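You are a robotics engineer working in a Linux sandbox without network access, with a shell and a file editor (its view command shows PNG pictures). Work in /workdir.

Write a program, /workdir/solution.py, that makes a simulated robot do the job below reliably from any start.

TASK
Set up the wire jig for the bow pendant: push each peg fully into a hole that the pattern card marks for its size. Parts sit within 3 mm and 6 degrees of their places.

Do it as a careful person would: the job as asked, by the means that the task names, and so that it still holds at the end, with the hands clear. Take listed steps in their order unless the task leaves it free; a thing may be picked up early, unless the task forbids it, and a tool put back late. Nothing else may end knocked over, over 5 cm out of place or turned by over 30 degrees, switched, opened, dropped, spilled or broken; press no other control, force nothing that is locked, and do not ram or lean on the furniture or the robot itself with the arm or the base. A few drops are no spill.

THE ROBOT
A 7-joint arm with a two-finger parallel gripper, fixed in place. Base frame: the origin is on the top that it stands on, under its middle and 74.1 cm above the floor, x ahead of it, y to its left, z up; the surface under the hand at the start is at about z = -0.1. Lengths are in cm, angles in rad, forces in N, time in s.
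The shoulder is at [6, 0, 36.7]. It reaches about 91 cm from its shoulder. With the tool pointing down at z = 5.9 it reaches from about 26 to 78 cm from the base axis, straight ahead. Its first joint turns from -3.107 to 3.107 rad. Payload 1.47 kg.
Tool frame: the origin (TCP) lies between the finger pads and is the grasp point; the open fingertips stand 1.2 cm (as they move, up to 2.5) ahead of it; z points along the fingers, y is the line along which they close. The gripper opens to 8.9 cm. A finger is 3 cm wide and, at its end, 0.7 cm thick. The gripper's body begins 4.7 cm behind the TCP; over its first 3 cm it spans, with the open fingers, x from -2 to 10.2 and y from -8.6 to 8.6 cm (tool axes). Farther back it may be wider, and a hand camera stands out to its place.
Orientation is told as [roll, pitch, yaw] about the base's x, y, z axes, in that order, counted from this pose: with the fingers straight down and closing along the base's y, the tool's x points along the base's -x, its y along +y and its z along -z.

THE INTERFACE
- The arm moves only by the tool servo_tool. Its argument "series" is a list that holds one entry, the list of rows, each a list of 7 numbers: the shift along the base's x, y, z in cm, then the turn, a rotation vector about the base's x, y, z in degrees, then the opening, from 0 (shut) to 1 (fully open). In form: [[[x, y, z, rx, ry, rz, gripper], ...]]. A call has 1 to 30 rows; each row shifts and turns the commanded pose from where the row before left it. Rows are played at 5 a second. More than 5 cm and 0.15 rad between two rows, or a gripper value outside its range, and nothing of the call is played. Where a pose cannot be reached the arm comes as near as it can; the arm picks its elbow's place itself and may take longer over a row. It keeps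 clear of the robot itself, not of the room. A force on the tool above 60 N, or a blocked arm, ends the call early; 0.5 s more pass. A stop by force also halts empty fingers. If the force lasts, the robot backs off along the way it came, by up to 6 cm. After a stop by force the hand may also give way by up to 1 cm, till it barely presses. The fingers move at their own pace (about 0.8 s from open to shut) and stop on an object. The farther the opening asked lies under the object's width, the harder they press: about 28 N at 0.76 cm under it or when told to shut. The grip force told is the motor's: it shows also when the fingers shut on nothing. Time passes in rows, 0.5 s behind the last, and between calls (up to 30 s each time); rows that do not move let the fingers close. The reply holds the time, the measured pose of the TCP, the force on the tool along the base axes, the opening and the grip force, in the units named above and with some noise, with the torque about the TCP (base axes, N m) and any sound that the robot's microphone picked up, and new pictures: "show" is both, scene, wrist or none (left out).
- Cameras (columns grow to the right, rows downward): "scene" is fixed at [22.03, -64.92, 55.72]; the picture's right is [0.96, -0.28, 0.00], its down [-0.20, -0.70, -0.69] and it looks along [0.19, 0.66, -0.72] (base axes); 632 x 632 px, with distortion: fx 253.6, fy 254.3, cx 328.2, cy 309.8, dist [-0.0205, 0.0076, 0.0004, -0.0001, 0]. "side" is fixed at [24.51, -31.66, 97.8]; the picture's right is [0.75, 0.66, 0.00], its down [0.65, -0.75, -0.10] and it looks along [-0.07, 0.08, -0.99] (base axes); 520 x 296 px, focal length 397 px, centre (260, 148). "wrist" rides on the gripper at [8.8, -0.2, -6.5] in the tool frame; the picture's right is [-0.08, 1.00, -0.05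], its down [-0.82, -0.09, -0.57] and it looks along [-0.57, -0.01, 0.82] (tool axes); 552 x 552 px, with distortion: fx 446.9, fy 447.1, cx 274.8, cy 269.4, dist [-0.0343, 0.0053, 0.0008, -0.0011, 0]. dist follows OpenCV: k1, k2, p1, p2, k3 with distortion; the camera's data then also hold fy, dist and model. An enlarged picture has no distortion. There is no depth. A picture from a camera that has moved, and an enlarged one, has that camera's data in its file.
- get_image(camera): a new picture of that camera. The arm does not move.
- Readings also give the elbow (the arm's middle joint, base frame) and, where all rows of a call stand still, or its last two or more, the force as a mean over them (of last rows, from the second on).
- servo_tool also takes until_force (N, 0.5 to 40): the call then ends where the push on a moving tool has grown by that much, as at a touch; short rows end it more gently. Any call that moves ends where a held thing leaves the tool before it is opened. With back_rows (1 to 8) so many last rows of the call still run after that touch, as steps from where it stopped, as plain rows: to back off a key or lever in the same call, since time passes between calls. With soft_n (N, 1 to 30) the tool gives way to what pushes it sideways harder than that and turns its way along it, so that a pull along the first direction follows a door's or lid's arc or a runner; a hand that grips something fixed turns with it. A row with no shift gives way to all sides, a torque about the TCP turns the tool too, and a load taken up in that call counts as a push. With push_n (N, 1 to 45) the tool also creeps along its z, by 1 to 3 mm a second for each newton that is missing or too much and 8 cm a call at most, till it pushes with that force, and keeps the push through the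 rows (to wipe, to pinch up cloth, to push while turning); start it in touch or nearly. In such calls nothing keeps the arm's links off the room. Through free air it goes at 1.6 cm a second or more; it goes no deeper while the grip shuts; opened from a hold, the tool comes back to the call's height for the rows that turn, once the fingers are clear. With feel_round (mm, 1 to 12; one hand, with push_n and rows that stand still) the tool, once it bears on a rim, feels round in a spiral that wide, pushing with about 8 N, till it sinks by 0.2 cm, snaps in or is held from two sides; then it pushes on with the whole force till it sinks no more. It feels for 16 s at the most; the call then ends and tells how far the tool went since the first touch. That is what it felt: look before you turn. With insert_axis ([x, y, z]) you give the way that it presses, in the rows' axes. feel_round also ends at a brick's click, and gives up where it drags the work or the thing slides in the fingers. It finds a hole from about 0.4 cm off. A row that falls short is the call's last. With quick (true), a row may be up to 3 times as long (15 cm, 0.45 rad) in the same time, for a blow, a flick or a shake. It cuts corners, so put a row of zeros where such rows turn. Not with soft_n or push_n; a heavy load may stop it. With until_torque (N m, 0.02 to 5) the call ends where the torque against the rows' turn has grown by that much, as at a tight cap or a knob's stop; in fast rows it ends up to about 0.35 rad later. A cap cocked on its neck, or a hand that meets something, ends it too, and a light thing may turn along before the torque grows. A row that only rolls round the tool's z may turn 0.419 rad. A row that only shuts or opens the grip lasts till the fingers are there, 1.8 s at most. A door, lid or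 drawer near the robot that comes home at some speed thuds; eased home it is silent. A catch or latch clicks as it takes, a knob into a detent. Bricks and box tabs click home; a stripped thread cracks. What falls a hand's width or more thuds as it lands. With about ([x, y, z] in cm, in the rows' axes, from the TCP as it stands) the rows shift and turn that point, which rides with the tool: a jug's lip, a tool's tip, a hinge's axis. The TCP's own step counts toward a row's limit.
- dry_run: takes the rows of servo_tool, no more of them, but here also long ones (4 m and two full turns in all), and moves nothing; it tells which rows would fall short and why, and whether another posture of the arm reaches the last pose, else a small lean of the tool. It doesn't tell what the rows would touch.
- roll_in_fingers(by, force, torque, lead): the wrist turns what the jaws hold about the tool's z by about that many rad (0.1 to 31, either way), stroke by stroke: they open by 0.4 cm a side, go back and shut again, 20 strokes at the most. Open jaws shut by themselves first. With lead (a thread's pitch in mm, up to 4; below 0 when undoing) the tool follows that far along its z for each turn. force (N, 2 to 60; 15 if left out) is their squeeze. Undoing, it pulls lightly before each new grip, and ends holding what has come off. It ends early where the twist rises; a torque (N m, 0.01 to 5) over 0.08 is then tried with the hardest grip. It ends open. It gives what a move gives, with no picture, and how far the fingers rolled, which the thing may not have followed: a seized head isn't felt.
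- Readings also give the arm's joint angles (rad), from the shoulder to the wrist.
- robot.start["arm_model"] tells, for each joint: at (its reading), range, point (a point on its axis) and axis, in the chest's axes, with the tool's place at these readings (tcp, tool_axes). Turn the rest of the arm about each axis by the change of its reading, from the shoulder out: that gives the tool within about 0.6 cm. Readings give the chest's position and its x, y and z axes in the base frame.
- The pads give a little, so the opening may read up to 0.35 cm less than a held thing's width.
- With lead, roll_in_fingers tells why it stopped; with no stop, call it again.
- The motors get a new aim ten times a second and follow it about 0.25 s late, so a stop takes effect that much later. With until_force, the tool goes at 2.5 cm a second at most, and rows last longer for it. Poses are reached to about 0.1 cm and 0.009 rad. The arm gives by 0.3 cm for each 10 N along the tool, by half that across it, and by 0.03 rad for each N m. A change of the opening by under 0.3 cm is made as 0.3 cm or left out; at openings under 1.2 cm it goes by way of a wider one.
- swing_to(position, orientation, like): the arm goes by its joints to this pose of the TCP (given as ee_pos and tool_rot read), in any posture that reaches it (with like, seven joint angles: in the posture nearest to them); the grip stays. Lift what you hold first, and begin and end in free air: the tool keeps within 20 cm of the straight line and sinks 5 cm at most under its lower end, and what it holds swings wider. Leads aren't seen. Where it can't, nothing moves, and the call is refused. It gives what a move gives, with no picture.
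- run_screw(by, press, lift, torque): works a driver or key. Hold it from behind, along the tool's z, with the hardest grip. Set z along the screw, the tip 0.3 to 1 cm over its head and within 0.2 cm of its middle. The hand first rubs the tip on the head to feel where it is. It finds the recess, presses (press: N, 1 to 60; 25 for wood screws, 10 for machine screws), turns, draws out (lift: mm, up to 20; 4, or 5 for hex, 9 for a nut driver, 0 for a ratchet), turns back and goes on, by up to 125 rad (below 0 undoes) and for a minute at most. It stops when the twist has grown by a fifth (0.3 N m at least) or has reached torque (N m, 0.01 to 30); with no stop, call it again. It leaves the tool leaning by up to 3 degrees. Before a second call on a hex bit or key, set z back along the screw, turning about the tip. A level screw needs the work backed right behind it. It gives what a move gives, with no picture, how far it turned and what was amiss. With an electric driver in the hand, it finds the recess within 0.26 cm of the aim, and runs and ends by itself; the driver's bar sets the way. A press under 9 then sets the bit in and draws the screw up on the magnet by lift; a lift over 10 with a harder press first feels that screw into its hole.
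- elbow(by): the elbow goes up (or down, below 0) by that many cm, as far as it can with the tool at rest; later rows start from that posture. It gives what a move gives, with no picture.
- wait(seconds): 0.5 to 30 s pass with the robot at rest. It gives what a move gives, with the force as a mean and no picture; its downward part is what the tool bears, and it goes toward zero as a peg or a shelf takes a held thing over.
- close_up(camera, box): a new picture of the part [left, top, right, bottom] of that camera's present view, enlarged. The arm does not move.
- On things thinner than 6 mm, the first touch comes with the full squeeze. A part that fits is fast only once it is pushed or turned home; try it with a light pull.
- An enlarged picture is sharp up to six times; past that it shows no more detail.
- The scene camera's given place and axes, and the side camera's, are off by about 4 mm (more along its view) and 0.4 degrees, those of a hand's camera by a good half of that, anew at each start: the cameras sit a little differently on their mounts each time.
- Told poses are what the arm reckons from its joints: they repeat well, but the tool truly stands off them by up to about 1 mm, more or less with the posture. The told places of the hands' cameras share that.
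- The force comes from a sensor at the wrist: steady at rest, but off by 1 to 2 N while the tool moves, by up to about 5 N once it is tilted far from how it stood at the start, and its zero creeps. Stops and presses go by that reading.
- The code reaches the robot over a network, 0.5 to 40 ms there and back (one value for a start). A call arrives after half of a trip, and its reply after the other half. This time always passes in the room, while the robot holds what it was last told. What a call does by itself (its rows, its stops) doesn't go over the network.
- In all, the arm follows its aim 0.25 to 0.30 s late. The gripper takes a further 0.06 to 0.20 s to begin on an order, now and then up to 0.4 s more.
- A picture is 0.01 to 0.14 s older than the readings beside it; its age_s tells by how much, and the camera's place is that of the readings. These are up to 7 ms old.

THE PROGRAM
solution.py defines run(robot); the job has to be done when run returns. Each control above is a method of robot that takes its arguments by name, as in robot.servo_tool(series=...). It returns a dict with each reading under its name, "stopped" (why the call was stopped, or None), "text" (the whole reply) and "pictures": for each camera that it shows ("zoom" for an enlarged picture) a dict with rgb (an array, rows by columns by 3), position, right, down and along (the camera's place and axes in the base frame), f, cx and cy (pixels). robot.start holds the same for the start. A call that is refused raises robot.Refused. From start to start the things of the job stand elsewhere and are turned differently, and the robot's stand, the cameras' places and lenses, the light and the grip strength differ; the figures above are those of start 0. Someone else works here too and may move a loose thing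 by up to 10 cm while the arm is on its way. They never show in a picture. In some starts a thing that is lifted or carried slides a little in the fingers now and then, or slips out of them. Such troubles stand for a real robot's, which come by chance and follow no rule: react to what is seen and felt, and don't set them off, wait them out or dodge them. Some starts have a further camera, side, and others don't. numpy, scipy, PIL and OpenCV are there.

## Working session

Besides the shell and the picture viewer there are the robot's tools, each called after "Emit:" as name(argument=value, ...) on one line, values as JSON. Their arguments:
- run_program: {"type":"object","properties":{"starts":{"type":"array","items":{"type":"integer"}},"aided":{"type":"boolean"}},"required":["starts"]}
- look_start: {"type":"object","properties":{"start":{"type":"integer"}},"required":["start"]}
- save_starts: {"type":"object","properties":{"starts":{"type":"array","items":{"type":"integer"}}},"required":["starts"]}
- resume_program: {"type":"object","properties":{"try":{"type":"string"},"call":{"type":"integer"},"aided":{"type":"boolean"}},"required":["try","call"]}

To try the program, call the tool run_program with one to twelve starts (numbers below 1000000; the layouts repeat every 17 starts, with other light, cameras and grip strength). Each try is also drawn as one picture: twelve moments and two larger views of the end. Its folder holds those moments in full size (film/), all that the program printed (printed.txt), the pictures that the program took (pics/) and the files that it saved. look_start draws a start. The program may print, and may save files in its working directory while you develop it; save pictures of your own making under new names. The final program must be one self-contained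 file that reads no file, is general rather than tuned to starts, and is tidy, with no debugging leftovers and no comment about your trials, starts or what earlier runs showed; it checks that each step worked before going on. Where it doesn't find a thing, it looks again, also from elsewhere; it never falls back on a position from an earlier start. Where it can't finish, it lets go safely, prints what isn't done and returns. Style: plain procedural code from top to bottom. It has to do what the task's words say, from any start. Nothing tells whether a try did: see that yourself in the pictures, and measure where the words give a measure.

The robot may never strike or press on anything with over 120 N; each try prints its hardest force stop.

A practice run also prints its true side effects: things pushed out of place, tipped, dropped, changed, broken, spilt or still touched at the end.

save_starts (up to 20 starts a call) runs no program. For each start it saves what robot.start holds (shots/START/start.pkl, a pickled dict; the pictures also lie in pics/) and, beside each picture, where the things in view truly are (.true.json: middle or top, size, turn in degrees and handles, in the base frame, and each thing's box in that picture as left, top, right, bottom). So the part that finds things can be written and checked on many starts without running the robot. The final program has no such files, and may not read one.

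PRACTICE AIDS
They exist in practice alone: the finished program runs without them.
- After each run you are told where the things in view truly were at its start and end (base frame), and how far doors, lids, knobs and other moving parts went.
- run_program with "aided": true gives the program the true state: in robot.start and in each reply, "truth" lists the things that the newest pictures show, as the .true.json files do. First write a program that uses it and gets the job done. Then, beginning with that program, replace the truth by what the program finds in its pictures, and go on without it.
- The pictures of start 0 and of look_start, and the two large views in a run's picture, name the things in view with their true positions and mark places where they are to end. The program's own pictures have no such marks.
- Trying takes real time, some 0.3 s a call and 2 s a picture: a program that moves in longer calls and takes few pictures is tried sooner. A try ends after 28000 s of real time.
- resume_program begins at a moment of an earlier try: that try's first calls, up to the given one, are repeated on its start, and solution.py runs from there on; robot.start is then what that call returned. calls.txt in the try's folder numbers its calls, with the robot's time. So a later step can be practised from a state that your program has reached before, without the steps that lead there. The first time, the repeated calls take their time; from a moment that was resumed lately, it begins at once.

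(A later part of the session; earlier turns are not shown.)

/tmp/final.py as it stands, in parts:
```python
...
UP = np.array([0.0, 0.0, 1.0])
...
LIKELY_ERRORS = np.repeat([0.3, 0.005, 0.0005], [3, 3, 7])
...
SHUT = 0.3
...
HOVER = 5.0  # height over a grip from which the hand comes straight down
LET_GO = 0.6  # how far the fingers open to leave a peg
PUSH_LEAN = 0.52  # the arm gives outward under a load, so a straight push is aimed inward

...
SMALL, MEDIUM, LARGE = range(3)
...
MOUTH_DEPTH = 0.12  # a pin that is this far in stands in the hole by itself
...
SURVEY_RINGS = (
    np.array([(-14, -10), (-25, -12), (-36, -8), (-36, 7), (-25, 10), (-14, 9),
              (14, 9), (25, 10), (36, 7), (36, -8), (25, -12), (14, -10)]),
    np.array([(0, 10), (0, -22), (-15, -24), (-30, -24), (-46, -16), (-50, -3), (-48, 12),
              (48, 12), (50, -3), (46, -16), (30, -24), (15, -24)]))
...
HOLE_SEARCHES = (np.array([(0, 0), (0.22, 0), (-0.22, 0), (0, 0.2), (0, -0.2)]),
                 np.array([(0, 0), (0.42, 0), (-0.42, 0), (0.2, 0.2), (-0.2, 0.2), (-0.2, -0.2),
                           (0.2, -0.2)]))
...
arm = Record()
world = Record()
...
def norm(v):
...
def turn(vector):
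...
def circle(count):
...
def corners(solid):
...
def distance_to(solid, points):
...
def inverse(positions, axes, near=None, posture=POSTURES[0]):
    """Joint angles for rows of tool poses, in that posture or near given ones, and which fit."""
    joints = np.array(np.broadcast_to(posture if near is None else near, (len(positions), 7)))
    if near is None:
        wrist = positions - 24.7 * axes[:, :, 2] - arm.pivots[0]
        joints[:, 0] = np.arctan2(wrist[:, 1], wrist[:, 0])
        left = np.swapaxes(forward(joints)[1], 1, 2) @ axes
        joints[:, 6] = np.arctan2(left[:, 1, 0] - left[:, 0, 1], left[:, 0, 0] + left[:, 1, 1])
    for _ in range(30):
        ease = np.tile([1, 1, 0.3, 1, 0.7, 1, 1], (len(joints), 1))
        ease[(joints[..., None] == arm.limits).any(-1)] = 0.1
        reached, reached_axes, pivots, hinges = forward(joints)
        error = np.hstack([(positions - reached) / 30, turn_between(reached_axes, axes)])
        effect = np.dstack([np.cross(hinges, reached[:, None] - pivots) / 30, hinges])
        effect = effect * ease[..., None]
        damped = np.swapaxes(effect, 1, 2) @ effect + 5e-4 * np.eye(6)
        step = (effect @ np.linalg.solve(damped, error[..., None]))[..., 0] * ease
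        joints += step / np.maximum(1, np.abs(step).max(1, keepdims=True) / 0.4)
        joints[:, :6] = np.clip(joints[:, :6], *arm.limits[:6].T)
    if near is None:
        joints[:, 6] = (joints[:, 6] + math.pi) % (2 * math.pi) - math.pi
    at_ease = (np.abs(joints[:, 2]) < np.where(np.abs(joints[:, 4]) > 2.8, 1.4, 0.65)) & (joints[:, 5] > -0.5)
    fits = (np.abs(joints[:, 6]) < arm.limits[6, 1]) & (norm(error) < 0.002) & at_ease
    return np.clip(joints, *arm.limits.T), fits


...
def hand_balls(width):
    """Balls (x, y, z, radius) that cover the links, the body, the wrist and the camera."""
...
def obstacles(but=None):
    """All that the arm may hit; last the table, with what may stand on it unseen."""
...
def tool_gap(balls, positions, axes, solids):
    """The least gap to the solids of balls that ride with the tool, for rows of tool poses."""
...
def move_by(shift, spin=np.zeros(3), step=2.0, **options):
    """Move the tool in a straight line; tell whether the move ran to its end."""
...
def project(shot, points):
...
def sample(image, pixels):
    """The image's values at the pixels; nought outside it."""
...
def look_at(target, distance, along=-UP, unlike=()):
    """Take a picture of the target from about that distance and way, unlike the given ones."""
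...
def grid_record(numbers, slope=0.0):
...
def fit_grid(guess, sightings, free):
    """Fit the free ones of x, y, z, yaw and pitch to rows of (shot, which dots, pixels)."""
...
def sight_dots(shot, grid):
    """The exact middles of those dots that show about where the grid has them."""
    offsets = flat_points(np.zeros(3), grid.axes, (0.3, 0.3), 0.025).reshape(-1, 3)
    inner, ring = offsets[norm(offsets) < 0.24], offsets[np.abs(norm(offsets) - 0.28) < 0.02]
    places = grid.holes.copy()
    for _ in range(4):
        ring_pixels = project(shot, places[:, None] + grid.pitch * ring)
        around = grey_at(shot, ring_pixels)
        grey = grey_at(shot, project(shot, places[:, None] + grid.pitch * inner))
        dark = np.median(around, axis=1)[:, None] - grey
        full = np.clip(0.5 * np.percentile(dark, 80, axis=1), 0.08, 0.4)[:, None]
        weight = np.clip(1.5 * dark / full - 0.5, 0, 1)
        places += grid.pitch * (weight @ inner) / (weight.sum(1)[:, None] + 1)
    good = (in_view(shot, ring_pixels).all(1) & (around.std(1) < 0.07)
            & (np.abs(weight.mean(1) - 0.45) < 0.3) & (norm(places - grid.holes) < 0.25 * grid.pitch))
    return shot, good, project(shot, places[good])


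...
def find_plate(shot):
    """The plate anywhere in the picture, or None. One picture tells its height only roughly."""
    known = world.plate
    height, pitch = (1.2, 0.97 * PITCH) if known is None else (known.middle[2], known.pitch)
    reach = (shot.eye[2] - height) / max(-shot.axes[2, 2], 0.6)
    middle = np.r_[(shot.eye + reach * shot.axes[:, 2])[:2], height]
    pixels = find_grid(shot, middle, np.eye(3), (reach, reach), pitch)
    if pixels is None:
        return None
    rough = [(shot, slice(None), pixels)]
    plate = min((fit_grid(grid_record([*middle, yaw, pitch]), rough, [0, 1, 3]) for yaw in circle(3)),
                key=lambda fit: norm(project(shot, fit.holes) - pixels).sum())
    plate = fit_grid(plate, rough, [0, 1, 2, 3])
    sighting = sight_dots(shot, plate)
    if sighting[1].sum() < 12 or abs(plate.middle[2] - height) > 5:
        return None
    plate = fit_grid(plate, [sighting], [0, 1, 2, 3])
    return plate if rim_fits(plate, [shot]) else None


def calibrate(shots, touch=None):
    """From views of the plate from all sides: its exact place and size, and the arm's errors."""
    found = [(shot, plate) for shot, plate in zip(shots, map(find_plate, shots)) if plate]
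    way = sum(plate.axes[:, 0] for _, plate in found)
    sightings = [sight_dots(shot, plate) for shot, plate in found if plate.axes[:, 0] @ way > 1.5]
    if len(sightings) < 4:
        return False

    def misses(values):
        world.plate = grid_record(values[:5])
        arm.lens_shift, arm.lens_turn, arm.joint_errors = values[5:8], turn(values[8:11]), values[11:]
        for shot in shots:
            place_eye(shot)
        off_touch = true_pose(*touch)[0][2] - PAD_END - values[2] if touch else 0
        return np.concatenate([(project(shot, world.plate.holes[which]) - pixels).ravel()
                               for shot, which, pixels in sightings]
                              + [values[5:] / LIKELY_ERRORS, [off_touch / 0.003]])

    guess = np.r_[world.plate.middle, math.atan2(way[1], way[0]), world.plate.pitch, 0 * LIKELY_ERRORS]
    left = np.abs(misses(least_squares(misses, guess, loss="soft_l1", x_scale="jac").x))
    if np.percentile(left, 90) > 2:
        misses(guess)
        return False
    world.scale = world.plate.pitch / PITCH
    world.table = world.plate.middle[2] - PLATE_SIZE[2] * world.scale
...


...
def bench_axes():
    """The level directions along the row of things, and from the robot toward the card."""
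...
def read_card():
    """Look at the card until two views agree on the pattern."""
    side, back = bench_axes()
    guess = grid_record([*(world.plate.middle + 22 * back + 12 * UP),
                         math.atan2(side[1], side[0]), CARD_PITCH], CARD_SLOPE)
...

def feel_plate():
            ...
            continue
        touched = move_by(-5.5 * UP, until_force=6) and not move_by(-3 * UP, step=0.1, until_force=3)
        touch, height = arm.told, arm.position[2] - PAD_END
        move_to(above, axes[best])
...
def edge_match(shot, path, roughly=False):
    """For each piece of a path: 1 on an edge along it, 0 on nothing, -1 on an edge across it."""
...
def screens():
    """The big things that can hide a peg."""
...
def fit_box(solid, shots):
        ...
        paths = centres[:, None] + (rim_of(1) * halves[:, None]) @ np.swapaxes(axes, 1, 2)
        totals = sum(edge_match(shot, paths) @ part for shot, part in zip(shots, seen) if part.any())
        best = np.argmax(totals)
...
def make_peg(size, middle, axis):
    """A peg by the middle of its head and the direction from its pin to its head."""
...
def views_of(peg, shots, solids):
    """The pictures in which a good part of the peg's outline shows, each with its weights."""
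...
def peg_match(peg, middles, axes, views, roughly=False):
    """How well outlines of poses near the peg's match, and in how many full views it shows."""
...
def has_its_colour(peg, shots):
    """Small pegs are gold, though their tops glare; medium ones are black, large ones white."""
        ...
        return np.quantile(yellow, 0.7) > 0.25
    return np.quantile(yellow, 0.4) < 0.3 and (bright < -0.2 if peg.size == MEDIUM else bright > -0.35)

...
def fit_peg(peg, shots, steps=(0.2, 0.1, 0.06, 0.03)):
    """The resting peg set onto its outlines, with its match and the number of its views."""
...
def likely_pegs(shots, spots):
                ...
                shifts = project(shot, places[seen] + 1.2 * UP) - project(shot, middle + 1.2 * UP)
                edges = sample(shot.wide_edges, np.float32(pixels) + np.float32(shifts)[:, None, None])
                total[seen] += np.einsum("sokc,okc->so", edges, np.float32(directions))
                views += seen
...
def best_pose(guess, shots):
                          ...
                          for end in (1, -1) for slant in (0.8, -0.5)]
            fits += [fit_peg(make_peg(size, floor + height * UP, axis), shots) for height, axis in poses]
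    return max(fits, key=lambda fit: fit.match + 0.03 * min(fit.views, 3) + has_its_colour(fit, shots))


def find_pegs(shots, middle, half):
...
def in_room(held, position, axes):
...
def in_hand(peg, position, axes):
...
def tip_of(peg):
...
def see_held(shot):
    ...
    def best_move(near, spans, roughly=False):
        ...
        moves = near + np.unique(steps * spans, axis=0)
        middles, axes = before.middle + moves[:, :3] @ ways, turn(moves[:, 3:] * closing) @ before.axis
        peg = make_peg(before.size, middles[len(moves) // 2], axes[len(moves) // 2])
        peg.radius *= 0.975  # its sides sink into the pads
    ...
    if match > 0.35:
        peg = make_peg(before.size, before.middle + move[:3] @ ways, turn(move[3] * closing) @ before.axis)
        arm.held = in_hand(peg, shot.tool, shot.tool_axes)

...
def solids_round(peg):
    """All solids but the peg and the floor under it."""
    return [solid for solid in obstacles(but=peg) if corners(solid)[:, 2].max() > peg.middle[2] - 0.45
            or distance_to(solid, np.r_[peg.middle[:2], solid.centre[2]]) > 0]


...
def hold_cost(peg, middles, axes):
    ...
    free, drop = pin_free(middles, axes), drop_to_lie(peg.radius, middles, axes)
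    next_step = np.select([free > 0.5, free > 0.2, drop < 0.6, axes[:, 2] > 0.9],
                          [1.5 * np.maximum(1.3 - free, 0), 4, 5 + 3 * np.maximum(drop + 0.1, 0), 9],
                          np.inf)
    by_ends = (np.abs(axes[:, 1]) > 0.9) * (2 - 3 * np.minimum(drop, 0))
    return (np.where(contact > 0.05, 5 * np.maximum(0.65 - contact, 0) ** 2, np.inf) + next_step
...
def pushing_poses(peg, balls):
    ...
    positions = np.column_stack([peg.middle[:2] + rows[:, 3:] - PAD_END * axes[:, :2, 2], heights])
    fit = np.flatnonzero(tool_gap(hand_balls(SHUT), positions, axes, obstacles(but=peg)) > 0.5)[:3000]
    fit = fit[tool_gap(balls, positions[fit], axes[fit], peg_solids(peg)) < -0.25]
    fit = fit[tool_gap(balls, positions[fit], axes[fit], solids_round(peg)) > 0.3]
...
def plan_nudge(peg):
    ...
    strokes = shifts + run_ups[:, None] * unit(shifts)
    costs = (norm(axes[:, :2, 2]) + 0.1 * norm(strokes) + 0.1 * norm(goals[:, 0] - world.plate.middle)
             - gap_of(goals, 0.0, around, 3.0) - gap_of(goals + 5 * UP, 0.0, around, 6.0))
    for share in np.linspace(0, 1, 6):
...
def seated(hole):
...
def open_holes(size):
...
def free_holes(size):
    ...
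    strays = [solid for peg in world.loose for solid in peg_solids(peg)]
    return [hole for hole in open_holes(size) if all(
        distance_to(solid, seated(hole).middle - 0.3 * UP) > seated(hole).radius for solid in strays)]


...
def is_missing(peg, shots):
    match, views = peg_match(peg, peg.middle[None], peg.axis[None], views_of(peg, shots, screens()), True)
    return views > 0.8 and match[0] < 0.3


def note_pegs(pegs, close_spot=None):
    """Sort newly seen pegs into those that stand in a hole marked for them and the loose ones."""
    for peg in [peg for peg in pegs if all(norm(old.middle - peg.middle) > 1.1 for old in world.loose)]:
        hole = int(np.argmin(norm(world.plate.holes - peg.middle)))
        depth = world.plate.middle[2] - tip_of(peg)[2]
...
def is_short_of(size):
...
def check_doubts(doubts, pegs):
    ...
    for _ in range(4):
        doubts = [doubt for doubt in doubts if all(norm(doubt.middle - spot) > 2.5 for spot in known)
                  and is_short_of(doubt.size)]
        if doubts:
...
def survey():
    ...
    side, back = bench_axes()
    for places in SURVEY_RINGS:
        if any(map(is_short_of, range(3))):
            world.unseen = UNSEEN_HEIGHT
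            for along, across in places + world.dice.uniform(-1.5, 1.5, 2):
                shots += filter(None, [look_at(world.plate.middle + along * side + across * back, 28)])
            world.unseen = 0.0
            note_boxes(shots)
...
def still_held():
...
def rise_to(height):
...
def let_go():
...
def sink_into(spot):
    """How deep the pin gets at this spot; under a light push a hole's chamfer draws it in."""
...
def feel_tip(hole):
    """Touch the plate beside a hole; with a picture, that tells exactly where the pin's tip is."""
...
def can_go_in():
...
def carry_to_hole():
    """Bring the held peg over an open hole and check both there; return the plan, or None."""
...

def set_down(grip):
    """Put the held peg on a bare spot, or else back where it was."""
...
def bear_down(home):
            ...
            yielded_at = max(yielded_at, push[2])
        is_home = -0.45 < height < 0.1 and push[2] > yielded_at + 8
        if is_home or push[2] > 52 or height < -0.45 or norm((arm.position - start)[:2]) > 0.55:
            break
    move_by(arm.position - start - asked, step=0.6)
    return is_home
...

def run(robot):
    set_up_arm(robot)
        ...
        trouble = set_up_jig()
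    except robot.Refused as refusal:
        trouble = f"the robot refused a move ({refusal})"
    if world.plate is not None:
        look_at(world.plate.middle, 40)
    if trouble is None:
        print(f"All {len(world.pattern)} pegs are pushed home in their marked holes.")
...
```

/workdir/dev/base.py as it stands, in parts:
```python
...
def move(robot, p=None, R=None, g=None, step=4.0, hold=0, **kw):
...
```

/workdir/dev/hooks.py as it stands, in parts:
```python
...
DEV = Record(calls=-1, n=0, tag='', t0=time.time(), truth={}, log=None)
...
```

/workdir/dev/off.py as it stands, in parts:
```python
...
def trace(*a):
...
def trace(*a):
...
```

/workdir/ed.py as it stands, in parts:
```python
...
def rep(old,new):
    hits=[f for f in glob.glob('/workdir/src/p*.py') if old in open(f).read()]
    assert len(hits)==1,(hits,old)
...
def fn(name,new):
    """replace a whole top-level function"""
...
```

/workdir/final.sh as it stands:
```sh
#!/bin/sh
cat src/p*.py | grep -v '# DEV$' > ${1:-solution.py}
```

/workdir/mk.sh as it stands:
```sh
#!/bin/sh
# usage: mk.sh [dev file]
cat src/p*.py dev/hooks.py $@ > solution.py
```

```bash
cd /workdir && cp -r src bak/src4 && cat > /tmp/e.py <<'EOF'
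import sys,glob,re; sys.path.insert(0,'/workdir')
from ed import *
rep('''        is_home = -0.45 < height < 0.1 and push[2] > yielded_at + 8
        if is_home or push[2] > 52 or height < -0.45 or norm((arm.position - start)[:2]) > 0.55:
            break
''','''        at_limit = push[2] > HARDEST_PUSH
        slid_off = height < -0.45 or norm((arm.position - start)[:2]) > 0.55
        has_bottomed = height < -0.04 and push[2] > yielded_at + 8
        is_home = height > -0.45 and (has_bottomed or (at_limit and height < 0.08))
        if is_home or at_limit or slid_off:
            break
''')
rep('''PUSH_LEAN = 0.52''','''HARDEST_PUSH = 50.0
PUSH_LEAN = 0.52''')
fn('insert','''
def search_hole(plan, offsets, first_try):
    """Try spots round the hole or, if the pin turns out to have been in, round the first try."""
    middle, closing = world.plate.holes[plan.hole], plan.axes[:, 1] * [1, 1, 0]
    tip = tip_of(in_room(arm.held, *first_try))
    if middle[2] - tip[2] > MOUTH_DEPTH and norm(tip - middle) < 0.4:
        middle = np.r_[tip[:2], middle[2]]
    return any(can_go_in() and sink_into(middle + offset) > MOUTH_DEPTH
               for offset in offsets @ np.array([np.cross(closing, UP), closing]))


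def insert():
    """Set the held peg's pin into a hole marked for it, and leave it there."""
    gripped_tip, plan = tip_of(arm.held), carry_to_hole()
    if plan is None:
        return False
    # Until the pin's tip has been felt, its depth is less sure and has to be greater.
    has_slid = norm(tip_of(arm.held) - gripped_tip) > 0.1
    is_in = not has_slid and sink_into(world.plate.holes[plan.hole]) > MOUTH_DEPTH + 0.04
    first_try = arm.position, arm.axes
    for offsets in HOLE_SEARCHES:
        if not is_in and can_go_in() and feel_tip(plan.hole):
            is_in = search_hole(plan, offsets, first_try)
    if is_in:
        let_go()
        world.placed.add(plan.hole)
    else:
        trace("INSERT FAILED")  # DEV
        world.failed_holes.append(plan.hole)
    rise_to(plan.position[2] + HOVER)
    return is_in
''')
rep('''    except robot.Refused as refusal:
        trouble = f"the robot refused a move ({refusal})"
    if world.plate is not None:
        look_at(world.plate.middle, 40)
''','''    except (robot.Refused, ValueError, cv2.error) as error:
        trouble = f"a move was refused or a measurement failed ({error})"
        trace("CRASH", __import__("traceback").format_exc())  # DEV
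    withdraw()
''')
rep('''def run(robot):''','''def withdraw():
    """Put down what is still held, and take the hand well clear of the work."""
    if still_held():
        set_down()
    if world.plate is not None:
        look_at(world.plate.middle, 40)


def run(robot):''')
rep('def set_down(grip):','def set_down(grip=None):')
# long lines
rep('''    at_ease = (np.abs(joints[:, 2]) < np.where(np.abs(joints[:, 4]) > 2.8, 1.4, 0.65)) & (joints[:, 5] > -0.5)
''','''    most_elbow_swing = np.where(np.abs(joints[:, 4]) > 2.8, 1.4, 0.65)
    at_ease = (np.abs(joints[:, 2]) < most_elbow_swing) & (joints[:, 5] > -0.5)
''')
rep('''            & (np.abs(weight.mean(1) - 0.45) < 0.3) & (norm(places - grid.holes) < 0.25 * grid.pitch))''','''            & (np.abs(weight.mean(1) - 0.45) < 0.3) & (norm(places - grid.holes) < grid.pitch / 4))''')
rep('''    plate = min((fit_grid(grid_record([*middle, yaw, pitch]), rough, [0, 1, 3]) for yaw in circle(3)),
                key=lambda fit: norm(project(shot, fit.holes) - pixels).sum())
''','''    fits = [fit_grid(grid_record([*middle, yaw, pitch]), rough, [0, 1, 3]) for yaw in circle(3)]
    plate = min(fits, key=lambda fit: norm(project(shot, fit.holes) - pixels).sum())
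''')
rep('''        world.plate = grid_record(values[:5])
        arm.lens_shift, arm.lens_turn, arm.joint_errors = values[5:8], turn(values[8:11]), values[11:]
''','''        world.plate, arm.joint_errors = grid_record(values[:5]), values[11:]
        arm.lens_shift, arm.lens_turn = values[5:8], turn(values[8:11])
''')
rep('''    guess = np.r_[world.plate.middle, math.atan2(way[1], way[0]), world.plate.pitch, 0 * LIKELY_ERRORS]
''','''    yaw = math.atan2(way[1], way[0])
    guess = np.r_[world.plate.middle, yaw, world.plate.pitch, np.zeros_like(LIKELY_ERRORS)]
''')
rep('''        touched = move_by(-5.5 * UP, until_force=6) and not move_by(-3 * UP, step=0.1, until_force=3)
''','''        came_down = move_by(-5.5 * UP, until_force=6)
        touched = came_down and not move_by(-3 * UP, step=0.1, until_force=3)
''')
rep('''        totals = sum(edge_match(shot, paths) @ part for shot, part in zip(shots, seen) if part.any())''','''        totals = sum(edge_match(shot, paths) @ part for shot, part in zip(shots, seen) if any(part))''')
rep('''    return np.quantile(yellow, 0.4) < 0.3 and (bright < -0.2 if peg.size == MEDIUM else bright > -0.35)''','''    has_its_shade = bright < -0.2 if peg.size == MEDIUM else bright > -0.35
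    return has_its_shade and np.quantile(yellow, 0.4) < 0.3''')
rep('''                edges = sample(shot.wide_edges, np.float32(pixels) + np.float32(shifts)[:, None, None])
''','''                pixels = np.float32(pixels) + np.float32(shifts)[:, None, None]
                edges = sample(shot.wide_edges, pixels)
''')
rep('''            fits += [fit_peg(make_peg(size, floor + height * UP, axis), shots) for height, axis in poses]
    return max(fits, key=lambda fit: fit.match + 0.03 * min(fit.views, 3) + has_its_colour(fit, shots))''','''            fits += [fit_peg(make_peg(size, floor + height * UP, axis), shots)
                     for height, axis in poses]
    merits = [fit.match + 0.03 * min(fit.views, 3) + has_its_colour(fit, shots) for fit in fits]
    return fits[np.argmax(merits)]''')
rep('''        middles, axes = before.middle + moves[:, :3] @ ways, turn(moves[:, 3:] * closing) @ before.axis
''','''        middles = before.middle + moves[:, :3] @ ways
        axes = turn(moves[:, 3:] * closing) @ before.axis
''')
rep('''        peg = make_peg(before.size, before.middle + move[:3] @ ways, turn(move[3] * closing) @ before.axis)
        arm.held = in_hand(peg, shot.tool, shot.tool_axes)''','''        middle, axis = before.middle + move[:3] @ ways, turn(move[3] * closing) @ before.axis
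        arm.held = in_hand(make_peg(before.size, middle, axis), shot.tool, shot.tool_axes)''')
rep('''    return [solid for solid in obstacles(but=peg) if corners(solid)[:, 2].max() > peg.middle[2] - 0.45
''','''    return [solid for solid in obstacles(but=peg)
            if corners(solid)[:, 2].max() > peg.middle[2] - 0.45
''')
rep('''    next_step = np.select([free > 0.5, free > 0.2, drop < 0.6, axes[:, 2] > 0.9],
                          [1.5 * np.maximum(1.3 - free, 0), 4, 5 + 3 * np.maximum(drop + 0.1, 0), 9],
                          np.inf)
''','''    # What can be done with the peg next: put it in, stand it up, lay it down or set it on its head.
    next_step = np.select(
        [free > 0.5, free > 0.2, drop < 0.6, axes[:, 2] > 0.9],
        [1.5 * np.maximum(1.3 - free, 0), 4, 5 + 3 * np.maximum(drop + 0.1, 0), 9], np.inf)
''')
rep('''    fit = np.flatnonzero(tool_gap(hand_balls(SHUT), positions, axes, obstacles(but=peg)) > 0.5)[:3000]
''','''    hand_gaps = tool_gap(hand_balls(SHUT), positions, axes, obstacles(but=peg))
    fit = np.flatnonzero(hand_gaps > 0.5)[:3000]
''')
rep('''    costs = (norm(axes[:, :2, 2]) + 0.1 * norm(strokes) + 0.1 * norm(goals[:, 0] - world.plate.middle)
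''','''    costs = (norm(axes[:, :2, 2]) + 0.1 * (norm(strokes) + norm(goals[:, 0] - world.plate.middle))
''')
rep('''    return [hole for hole in open_holes(size) if all(
        distance_to(solid, seated(hole).middle - 0.3 * UP) > seated(hole).radius for solid in strays)]''','''    return [hole for hole in open_holes(size)
            if all(distance_to(solid, seated(hole).middle - 0.3 * UP) > seated(hole).radius
                   for solid in strays)]''')
rep('''    match, views = peg_match(peg, peg.middle[None], peg.axis[None], views_of(peg, shots, screens()), True)
    if views < 0.8 or match[0] < 0.45: trace("  SEATED?", peg.size, match, views)  # DEV
    return views > 0.8 and match[0] < 0.3''','''    views = views_of(peg, shots, screens())
    (match,), count = peg_match(peg, peg.middle[None], peg.axis[None], views, roughly=True)
    if count < 0.8 or match < 0.45: trace("  SEATED?", peg.size, match, count)  # DEV
    return count > 0.8 and match < 0.3''')
rep('''    for peg in [peg for peg in pegs if all(norm(old.middle - peg.middle) > 1.1 for old in world.loose)]:
''','''    new = [peg for peg in pegs if all(norm(old.middle - peg.middle) > 1.1 for old in world.loose)]
    for peg in new:
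''')
rep('''        doubts = [doubt for doubt in doubts if all(norm(doubt.middle - spot) > 2.5 for spot in known)
                  and is_short_of(doubt.size)]''','''        doubts = [doubt for doubt in doubts if is_short_of(doubt.size)
                  and all(norm(doubt.middle - spot) > 2.5 for spot in known)]''')
rep('''    side, back = bench_axes()
    for places in SURVEY_RINGS:''','''    for places in SURVEY_RINGS:''')
rep('''            for along, across in places + world.dice.uniform(-1.5, 1.5, 2):
                shots += filter(None, [look_at(world.plate.middle + along * side + across * back, 28)])
''','''            for offset in (places + world.dice.uniform(-1.5, 1.5, 2)) @ bench_axes():
                shots += filter(None, [look_at(world.plate.middle + offset, 28)])
''')
for f in ('p2_cam','p3_grid'):
    f=f'/workdir/src/{f}.py'; s=open(f).read(); open(f,'w').write('\n\n'+s.lstrip('\n'))
EOF
python3 /tmp/e.py && ./final.sh /tmp/final.py && python3 dev/lint.py /tmp/final.py; grep -h "SEATED" runs/02[456]_*/log.txt
```

```text
unused top {'run'}
undefined top row
undefined top column
undefined top y
undefined top x
1940 lines
[87]   SEATED? 2 [0.38] 1.96
[63]   SEATED? 2 [0.43] 1.96
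```

```bash
cd /workdir && ./mk.sh && python3 -c "import solution" && rm -rf runs/00[2-9]_*/pics runs/01*_*/pics
```

```text
(no output)
```

Emit:
run_program(starts=[127,128,129,131,135,141])

```text
start 127: the program ran to its end; ended at 1069 s after 671 calls; force stops 0; side effects: none; picture: runs/027_start127/film.png
truly, at the start (base frame, cm): 
truly, at the end (base frame, cm): 
All 12 pegs are pushed home in their marked holes.

start 128: the program ran to its end; ended at 995 s after 610 calls; force stops 0; side effects: none; picture: runs/027_start128/film.png
truly, at the start (base frame, cm): wire jig plate middle [31.2, 24.6, 0.5], turned 91.0 degrees; small peg middle [21.4, 51.2, 1.1], turned -22.0 degrees; medium peg middle [31.5, 40.2, 1.1], turned 5.0 degrees; small peg middle [34.0, 52.6, 1.1], turned 102.0 degrees; large peg middle [19.8, 43.1, 2.0], turned -10.0 degrees; small peg middle [20.9, 39.6, 1.1], turned 24.0 degrees; medium peg middle [29.5, 52.1, 1.1], turned -55.0 degrees; medium peg middle [36.9, 9.4, 1.1], turned 174.0 degrees; small peg middle [25.6, 5.9, 2.0], turned 123.0 degrees; large peg middle [30.8, 6.4, 2.0], turned -144.0 degrees; small peg middle [28.6, -2.5, 1.1], turned -62.0 degrees; medium peg middle [20.4, 8.6, 1.1], turned -110.0 degrees; small peg middle [34.1, -1.9, 1.1], turned -145.0 degrees; pattern card middle [51.2, 19.2, 13.1], turned -85.0 degrees; right peg block middle [27.1, 3.8, 0.6], turned -85.0 degrees; left peg block middle [23.5, 45.7, 0.6], turned -85.0 degrees
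truly, at the end (base frame, cm): wire jig plate middle [31.2, 24.6, 0.5], turned 91.0 degrees; small peg middle [35.3, 22.6, 1.8], turned -37.0 degrees; medium peg middle [33.1, 28.7, 1.8], turned -11.0 degrees; small peg middle [27.2, 20.4, 1.8], turned 42.0 degrees; large peg middle [29.0, 30.6, 1.8], turned -26.0 degrees; small peg middle [33.1, 32.7, 1.8], turned 8.0 degrees; medium peg middle [31.2, 24.6, 1.8], turned -85.0 degrees; medium peg middle [27.1, 24.5, 1.8], turned 179.0 degrees; small peg middle [33.3, 16.5, 1.8], turned 168.0 degrees; large peg middle [29.2, 18.4, 1.8], turned -129.0 degrees; small peg middle [27.0, 28.6, 1.8], turned -75.0 degrees; medium peg middle [33.3, 20.5, 1.8], turned -79.0 degrees; small peg middle [35.2, 26.7, 1.8], turned -101.0 degrees; pattern card middle [51.2, 19.2, 13.1], turned -85.0 degrees; right peg block middle [27.1, 3.8, 0.6], turned -85.0 degrees; left peg block middle [23.5, 45.7, 0.6], turned -85.0 degrees
All 12 pegs are pushed home in their marked holes.

start 129: the program ran to its end; ended at 918 s after 590 calls; force stops 0; side effects: none; picture: runs/027_start129/film.png
truly, at the start (base frame, cm): wire jig plate middle [31.5, -27.3, 0.0], turned -86.0 degrees; small peg middle [39.3, -2.0, 0.6], turned -135.0 degrees; medium peg middle [34.8, -1.4, 0.6], turned -7.0 degrees; small peg middle [42.2, -7.0, 0.6], turned -123.0 degrees; large peg middle [27.9, -1.1, 0.6], turned -52.0 degrees; small peg middle [32.2, -9.7, 1.5], turned 95.0 degrees; medium peg middle [30.7, -13.6, 0.6], turned -167.0 degrees; medium peg middle [31.8, -55.8, 0.6], turned 103.0 degrees; small peg middle [40.4, -51.4, 0.6], turned 113.0 degrees; large peg middle [37.9, -55.2, 0.6], turned 163.0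 degrees; small peg middle [39.5, -43.6, 0.6], turned -98.0 degrees; medium peg middle [28.5, -55.5, 0.6], turned -83.0 degrees; small peg middle [33.4, -42.9, 0.6], turned -103.0 degrees; pattern card middle [54.8, -36.1, 12.5], turned -87.0 degrees; right peg block middle [29.9, -49.4, 0.1], turned -91.0 degrees; left peg block middle [30.9, -7.4, 0.1], turned -91.0 degrees
truly, at the end (base frame, cm): wire jig plate middle [31.5, -27.3, 0.0], turned -86.0 degrees; small peg middle [27.5, -29.7, 1.3], turned -134.0 degrees; medium peg middle [35.6, -27.0, 1.3], turned -52.0 degrees; small peg middle [35.3, -22.8, 1.3], turned -153.0 degrees; large peg middle [33.1, -20.9, 1.3], turned -66.0 degrees; small peg middle [28.8, -19.1, 1.3], turned 80.0 degrees; medium peg middle [29.1, -23.3, 1.3], turned 178.0 degrees; medium peg middle [31.5, -27.3, 1.3], turned 117.0 degrees; small peg middle [27.1, -25.5, 1.3], turned -67.0 degrees; large peg middle [34.0, -33.4, 1.3], turned 163.0 degrees; small peg middle [35.9, -31.2, 1.3], turned -99.0 degrees; medium peg middle [29.7, -31.6, 1.3], turned -68.0 degrees; small peg middle [30.0, -35.8, 1.3], turned -102.0 degrees; left peg block middle [30.9, -7.4, 0.1], turned -91.0 degrees; pattern card middle [54.8, -36.1, 12.5], turned -87.0 degrees; brooch back middle [40.6, 6.1, 2.9], turned -100.0 degrees
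All 12 pegs are pushed home in their marked holes.

start 131: the program ran to its end; ended at 1064 s after 656 calls; force stops 0; side effects: none; picture: runs/027_start131/film.png
truly, at the start (base frame, cm): wire jig plate middle [27.9, -28.7, 0.4], turned -100.0 degrees; small peg middle [38.4, -14.4, 1.0], turned 162.0 degrees; medium peg middle [33.4, -1.9, 1.0], turned 158.0 degrees; small peg middle [29.1, -0.9, 0.2], turned 166.0 degrees; large peg middle [24.6, -1.0, 1.0], turned -99.0 degrees; small peg middle [40.1, -10.5, 0.2], turned -94.0 degrees; medium peg middle [39.4, -1.8, 1.0], turned -61.0 degrees; medium peg middle [22.4, -42.7, 1.0], turned -170.0 degrees; small peg middle [37.3, -48.7, 1.0], turned 5.0 degrees; large peg middle [13.8, -45.8, 0.7], turned -93.0 degrees; small peg middle [27.5, -43.0, 1.0], turned 51.0 degrees; medium peg middle [19.6, -55.0, 1.0], turned 112.0 degrees; small peg middle [29.4, -56.1, 1.0], turned -111.0 degrees; right peg block middle [25.9, -49.3, 0.5], turned -93.0 degrees; pattern card middle [51.8, -27.5, 12.8], turned -91.0 degrees; left peg block middle [26.5, -9.0, 0.5], turned -92.0 degrees
truly, at the end (base frame, cm): wire jig plate middle [27.9, -28.7, 0.4], turned -100.0 degrees; small peg middle [27.2, -19.5, 1.8], turned 147.0 degrees; medium peg middle [26.4, -23.9, 1.8], turned 104.0 degrees; small peg middle [24.2, -37.1, 1.8], turned -63.0 degrees; large peg middle [29.0, -35.6, 1.8], turned -84.0 degrees; small peg middle [33.1, -25.0, 1.8], turned -65.0 degrees; medium peg middle [27.9, -28.7, 1.7], turned -106.0 degrees; medium peg middle [25.0, -32.7, 1.8], turned -155.0 degrees; small peg middle [23.9, -25.7, 1.8], turned 5.0 degrees; large peg middle [31.3, -22.5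, 1.8], turned -144.0 degrees; small peg middle [31.6, -33.8, 1.8], turned 65.0 degrees; medium peg middle [32.3, -29.4, 1.8], turned 143.0 degrees; small peg middle [23.1, -30.1, 1.8], turned 146.0 degrees; pattern card middle [51.8, -27.5, 12.8], turned -91.0 degrees; left peg block middle [26.5, -9.0, 0.5], turned -92.0 degrees; right peg block middle [25.9, -49.3, 0.5], turned -93.0 degrees
All 12 pegs are pushed home in their marked holes.

start 135: the program ran to its end; ended at 1982 s after 1048 calls; force stops 0; side effects: none; picture: runs/027_start135/film.png
truly, at the start (base frame, cm): wire jig plate middle [22.4, -19.4, 0.4], turned -101.0 degrees; small peg middle [30.9, 7.9, 0.2], turned -3.0 degrees; medium peg middle [35.1, 3.3, 1.0], turned -91.0 degrees; small peg middle [29.5, -6.6, 0.2], turned 164.0 degrees; large peg middle [20.8, 7.3, 1.0], turned -87.0 degrees; small peg middle [26.6, 6.6, 1.0], turned -77.0 degrees; medium peg middle [33.8, -5.5, 1.0], turned 148.0 degrees; medium peg middle [22.9, -48.1, 1.0], turned -54.0 degrees; small peg middle [16.3, -34.3, 1.0], turned -127.0 degrees; large peg middle [29.5, -35.5, 1.0], turned 127.0 degrees; small peg middle [31.0, -39.6, 1.0], turned 87.0 degrees; medium peg middle [6.7, -44.4, 0.4], turned -75.0 degrees; small peg middle [32.3, -44.0, 0.2], turned 86.0 degrees; pattern card middle [45.5, -23.4, 12.8], turned -96.0 degrees; brooch back middle [31.5, 17.7, 3.0], turned -63.0 degrees; steel bench block middle [31.5, 17.7, 0.9], turned -63.0 degrees
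truly, at the end (base frame, cm): wire jig plate middle [22.4, -19.4, 0.4], turned -101.0 degrees; small peg middle [27.7, -15.8, 1.8], turned 59.0 degrees; medium peg middle [19.4, -23.3, 1.8], turned -151.0 degrees; small peg middle [17.6, -20.7, 1.8], turned 0.0 degrees; large peg middle [12.0, 12.0, 1.0], turned -138.0 degrees; small peg middle [18.4, -16.3, 1.8], turned -152.0 degrees; medium peg middle [26.8, -20.2, 1.8], turned 118.0 degrees; medium peg middle [21.1, -14.5, 1.8], turned 66.0 degrees; small peg middle [26.0, -24.6, 1.8], turned -143.0 degrees; large peg middle [23.4, -26.4, 1.8], turned 128.0 degrees; small peg middle [21.9, -10.1, 1.8], turned 147.0 degrees; medium peg middle [22.4, -19.4, 1.8], turned -90.0 degrees; small peg middle [18.5, -27.8, 1.8], turned 111.0 degrees; pattern card middle [45.5, -23.4, 12.8], turned -96.0 degrees; right peg block middle [19.7, -41.2, 0.5], turned -95.0 degrees; left peg block middle [23.5, 0.7, 0.5], turned -95.0 degrees
Not done: a peg is nowhere to be seen.
B2 has no large peg pushed home.

start 141: the program ran to its end; ended at 1411 s after 941 calls; force stops 0; side effects: none; picture: runs/027_start141/film.png
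truly, at the start (base frame, cm): wire jig plate middle [48.6, 30.5, 0.1], turned 176.0 degrees; small peg middle [20.5, 26.5, 0.7], turned 115.0 degrees; medium peg middle [35.0, 34.5, 0.1], turned 87.0 degrees; small peg middle [24.6, 33.8, 1.6], turned -37.0 degrees; large peg middle [34.6, 38.9, 0.4], turned -86.0 degrees; medium peg middle [27.9, 39.9, 0.7], turned -52.0 degrees; medium peg middle [74.5, 20.8, 0.1], turned 98.0 degrees; small peg middle [62.0, 23.6, 0.7], turned -129.0 degrees; large peg middle [74.4, 24.2, 0.7], turned 40.0 degrees; small peg middle [63.5, 17.0, -0.1], turned 174.0 degrees; medium peg middle [62.9, 39.4, 0.7], turned 95.0 degrees; small peg middle [63.3, 27.6, 0.7], turned -125.0 degrees; right peg block middle [68.6, 27.9, 0.2], turned -3.0 degrees
truly, at the end (base frame, cm): wire jig plate middle [48.4, 30.3, 0.1], turned 174.0 degrees; small peg middle [43.9, 26.6, 1.4], turned -141.0 degrees; medium peg middle [48.0, 26.2, 1.4], turned -29.0 degrees; small peg middle [46.7, 34.5, 1.4], turned 68.0 degrees; large peg middle [42.1, 28.9, 1.4], turned 44.0 degrees; small peg middle [40.5, 33.1, 1.4], turned -54.0 degrees; medium peg middle [48.4, 30.3, 1.4], turned -68.0 degrees; medium peg middle [44.5, 32.7, 1.4], turned 1.0 degrees; small peg middle [50.8, 34.2, 1.4], turned -160.0 degrees; large peg middle [54.3, 27.7, 1.4], turned 54.0 degrees; small peg middle [52.1, 25.8, 1.4], turned -156.0 degrees; medium peg middle [52.7, 31.9, 1.4], turned 93.0 degrees; small peg middle [56.7, 31.5, 1.4], turned -111.0 degrees; right peg block middle [68.6, 27.9, 0.2], turned -3.0 degrees; pattern card middle [47.1, 53.4, 12.7], turned 1.0 degrees; left peg block middle [26.6, 29.8, 0.2], turned -3.0 degrees
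All 12 pegs are pushed home in their marked holes.
```

```bash
cd /workdir && python3 sum.py runs/027_* | cut -c1-300; grep -h "ON PLATE" runs/027_*/log.txt | awk '{printf "%s ", $4}'
```

```text
runs/027_start127 {'survey': 2, 'PICK': 15, 'no insertion': 3, 'set down': 3, 'ON PLATE': 3, 'PRESSED': 12, 'STOP': 13, 'REFUSED': 1, 'END': 1} ['[69] END None 1005.79 84.4']
   press -0.14/12 -0.12/12 -0.11/12 -0.13/12 -0.15/15 -0.14/12 -0.14/12 -0.11/12 -0.13/14 -0.15/12 -0.13/12 -0.13/13
runs/027_start128 {'survey': 2, 'PICK': 15, 'PRESSED': 12, 'STOP': 14, 'LOST': 2, 'no insertion': 3, 'set down': 2, 'REFUSED': 1, 'ON PLATE': 1, 'END': 1} ['[71] END None 934.33 79.96']
   press -0.13/12 -0.12/15 -0.14/14 -0.14/12 -0.11/12 -0.15/13 -0.13/13 -0.1/12 -0.15/12 -0.14/12 -0.13/12 -0.14/12
runs/027_start129 {'survey': 2, 'PICK': 12, 'STOP': 14, 'PRESSED': 12, 'ON PLATE': 3, 'END': 1} ['[57] END None 940.68 94.75']
   press -0.14/12 -0.11/24 -0.15/19 -0.14/12 -0.12/22 -0.14/13 -0.13/28 -0.12/18 -0.13/17 -0.15/12 -0.11/12 -0.13/12
runs/027_start131 {'survey': 2, 'PICK': 16, 'PRESSED': 12, 'STOP': 14, 'no insertion': 3, 'set down': 3, 'LOST': 1, 'ON PLATE': 1, 'END': 1} ['[71] END None 961.0 80.9']
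   press -0.12/22 -0.08/12 -0.12/15 -0.13/22 -0.11/12 -0.11/12 -0.12/12 -0.12/18 -0.12/12 -0.1/17 -0.09/30 -0.1/20
runs/027_start135 {'survey': 5, 'PICK': 15, 'PRESSED': 11, 'STOP': 12, 'no insertion': 3, 'set down': 3, 'ON PLATE': 2, 'REFUSED': 5, 'WIDTH': 1, 'NO GRIP': 7, 'NUDGE': 5, 'DOUBT': 5, 'END': 1} ['[196] END a peg is nowhere to be seen 1863.09 541.57']
   press -0.15/13 -0.13/12 -0.15/12 -0.12/12 -0.15/15 -0.14/12 -0.13/12 -0.1/17 -0.11/12 -0.14/13 -0.11/12
runs/027_start141 {'survey': 3, 'PICK': 14, 'ON PLATE': 10, 'PRESSED': 12, 'STOP': 14, 'REFUSED': 1, 'no insertion': 1, 'set down': 2, 'PLATE': 2, 'INSERT FAILED': 1, 'END': 1} ['[94] END None 1338.08 115.66']
   press -0.12/23 -0.11/19 -0.11/12 -0.13/13 -0.11/21 -0.13/12 -0.1/34 -0.11/15 -0.11/29 -0.1/15 -0.09/30 -0.13/26
-0.06 -0.07 -0.09 -0.09 -0.01 0.04 -0.07 -0.08 -0.07 -0.05 0.04 -0.04 -0.09 -0.06 -0.06 -0.1 -0.06 -0.14 -0.01 -0.07 
```

```bash
cd /workdir && sed 's/  */ /g; s/\[ /[/g; s/ \]/]/g; s/\(\.[0-9][0-9]\)[0-9]*/\1/g' runs/027_start135/log.txt | grep -v " press \| plate \| push \|box \| way \|REFUSED" | awk -F'[][]' '$2>=60 || /loose 2/' | grep -v "^ " | cut -c1-170 | tail -62
```

```text
[71] loose 2 [13.76 10.91 0.65] [-0. -0. -1.] 0.7 2.66
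[71] NO GRIP 2 [13.76 10.91 0.65] [-0. -0. -1.]
[71] PICK 1 [35.01 3.23 1.56] [0. 0. 1.] cost 0.32 seat [-0.8 0. 1.93] [0. 0. -1.] [0.11 0.1 -0. 2.85 -0. 0.19 0.11]
[72] glimpse 0.72 1.0 [-0.1 0.06 -0.1] 
[72] down [0.05 0.06 -0.02] 
[73] held 0.61 [-0.1 0. 0. 0.] 0.62 [-0.1 0. 0. -0.02]
[73] over D7 [-1.03 0.02 -0.02 2.93 0.01 0.19 -0.02]
[73] STOP stopped in row 10: the force on the tool changed by as much as was asked; the commanded pose now lies on the row's line, as far along as the tool got
[73] STOP stopped in row 6: the force on the tool changed by as much as was asked; the commanded pose now lies on the row's line, as far along as the tool got
[73] STOP stopped in row 12: the force on the tool changed by as much as was asked; the commanded pose now lies on the row's line, as far along as the tool got
[73] PRESSED True -0.14 13.11 22.48 [-0. 0.13 -0.57]
[73] STOP stopped in row 2: the held thing left the tool; the commanded pose is now the measured one
[73] NO GRIP 2 [13.76 10.91 0.65] [-0. -0. -1.]
[73] PICK 1 [22.9 -48.05 1.56] [-0. 0. 1.] cost 0.35 seat [-0.6 0. 1.93] [0. 0. -1.] [-1.24 0.56 -0. 2.06 -0. 0.53 0.33]
[74] glimpse 0.64 1.0 [0. 0.1 -0.1] 
[74] down [0.01 0.01 -0.02] 
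[75] held 0.67 [-0.05 0. 0. 0.] 0.72 [-0.06 -0.02 0. -0.02]
[75] over D3 [-1.08 0.22 0.46 2.65 2.81 -0.31 2.31]
[75] STOP stopped in row 11: the force on the tool changed by as much as was asked; the commanded pose now lies on the row's line, as far along as the tool got
[75] STOP stopped in row 7: the force on the tool changed by as much as was asked; the commanded pose now lies on the row's line, as far along as the tool got
[75] STOP stopped in row 13: the force on the tool changed by as much as was asked; the commanded pose now lies on the row's line, as far along as the tool got
[75] STOP stopped in row 4: the held thing left the tool; the commanded pose is now the measured one
[75] STOP stopped in row 17: the force on the tool changed by as much as was asked; the commanded pose now lies on the row's line, as far along as the tool got
[75] PRESSED True -0.11 12 25.86 [-0.17 0.24 -0.18]
[75] STOP stopped in row 1: the held thing left the tool; the commanded pose is now the measured one
[75] NO GRIP 2 [13.76 10.91 0.65] [-0. -0. -1.]
[75] nudges 1093 837 62
[75] NUDGE [13.76 10.91 0.65] namespace(position=array([17.61, 9.04, 2.67]), axes=array([[-0.59, -0.38, -0.71],
[75] STOP stopped in row 10: the force on the tool changed by as much as was asked; the commanded pose now lies on the row's line, as far along as the tool got
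[78] loose 2 [12.61 11.67 0.68] [0. 0. -1.] 0.74 1.59
[78] NO GRIP 2 [12.61 11.67 0.68] [0. 0. -1.]
[78] nudges 524 915 31
[78] NUDGE [12.61 11.67 0.68] namespace(position=array([16.62, 9.69, 2.26]), axes=array([[0.29, -0.61, -0.73],
[81] loose 2 [12.14 11.83 0.65] [0. 0. -1.] 0.77 2.65
[81] NO GRIP 2 [12.14 11.83 0.65] [0. 0. -1.]
[81] nudges 327 865 16
[81] NUDGE [12.14 11.83 0.65] namespace(position=array([16.58, 8.4 , 2.5]), axes=array([[-0.25, 0.57, -0.79],
[84] loose 2 [11.97 11.88 0.65] [0. 0. -1.] 0.72 2.86
[84] NO GRIP 2 [11.97 11.88 0.65] [0. 0. -1.]
[84] nudges 287 888 10
[84] NUDGE [11.97 11.88 0.65] namespace(position=array([15.2 , 9.97, 2.66]), axes=array([[-0.76, -0.04, -0.65],
[87] survey placed 11 11
[99] boxes [array([19.74, -41.16, 0.51]), array([23.45, 0.59, 0.6]), array([31.39, 17.57, 0.98]), array([31.39, 17.57, 3.58])]
[99] DOUBT 2 [29.68 17.59 7.19] 0.4 2.0
[114] boxes [array([19.74, -41.16, 0.51]), array([23.45, 0.59, 0.6]), array([31.39, 17.57, 0.98]), array([31.39, 17.57, 3.58])]
[117] survey placed 11 11
[129] boxes [array([23.45, 0.62, 0.58]), array([19.74, -41.16, 0.53]), array([31.42, 17.59, 0.91]), array([31.42, 17.59, 3.51])]
[129] DOUBT 2 [11.99 11.9 0.67] 0.8 1.18
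[132] loose 2 [11.99 11.9 0.68] [0. 0. -1.] 0.78 2.68
[132] NO GRIP 2 [11.99 11.9 0.68] [0. 0. -1.]
[132] nudges 303 869 5
[132] NUDGE [11.99 11.9 0.68] namespace(position=array([15.9 , 9.38, 2.53]), axes=array([[-0.57, 0.11, -0.81],
[135] survey placed 11 11
[147] boxes [array([23.43, 0.61, 0.56]), array([19.74, -41.16, 0.51]), array([31.4 , 17.58, 0.89]), array([31.4 , 17.58, 3.49])]
[147] DOUBT 2 [32.36 16.82 7.09] 0.33 1.82
[162] boxes [array([23.43, 0.61, 0.56]), array([19.74, -41.16, 0.51]), array([31.4 , 17.58, 0.89]), array([31.4 , 17.58, 3.49])]
[165] survey placed 11 11
[177] boxes [array([23.43, 0.61, 0.56]), array([19.74, -41.14, 0.53]), array([31.41, 17.58, 0.91]), array([31.41, 17.58, 3.51])]
[177] DOUBT 2 [29.45 17.58 7.05] 0.4 2.0
[180] DOUBT 2 [32.1 17.13 7.12] 0.35 1.87
[195] boxes [array([23.43, 0.61, 0.56]), array([19.74, -41.14, 0.53]), array([31.41, 17.58, 0.91]), array([31.41, 17.58, 3.51])]
[196] END a peg is nowhere to be seen 1863.09 541.57
```

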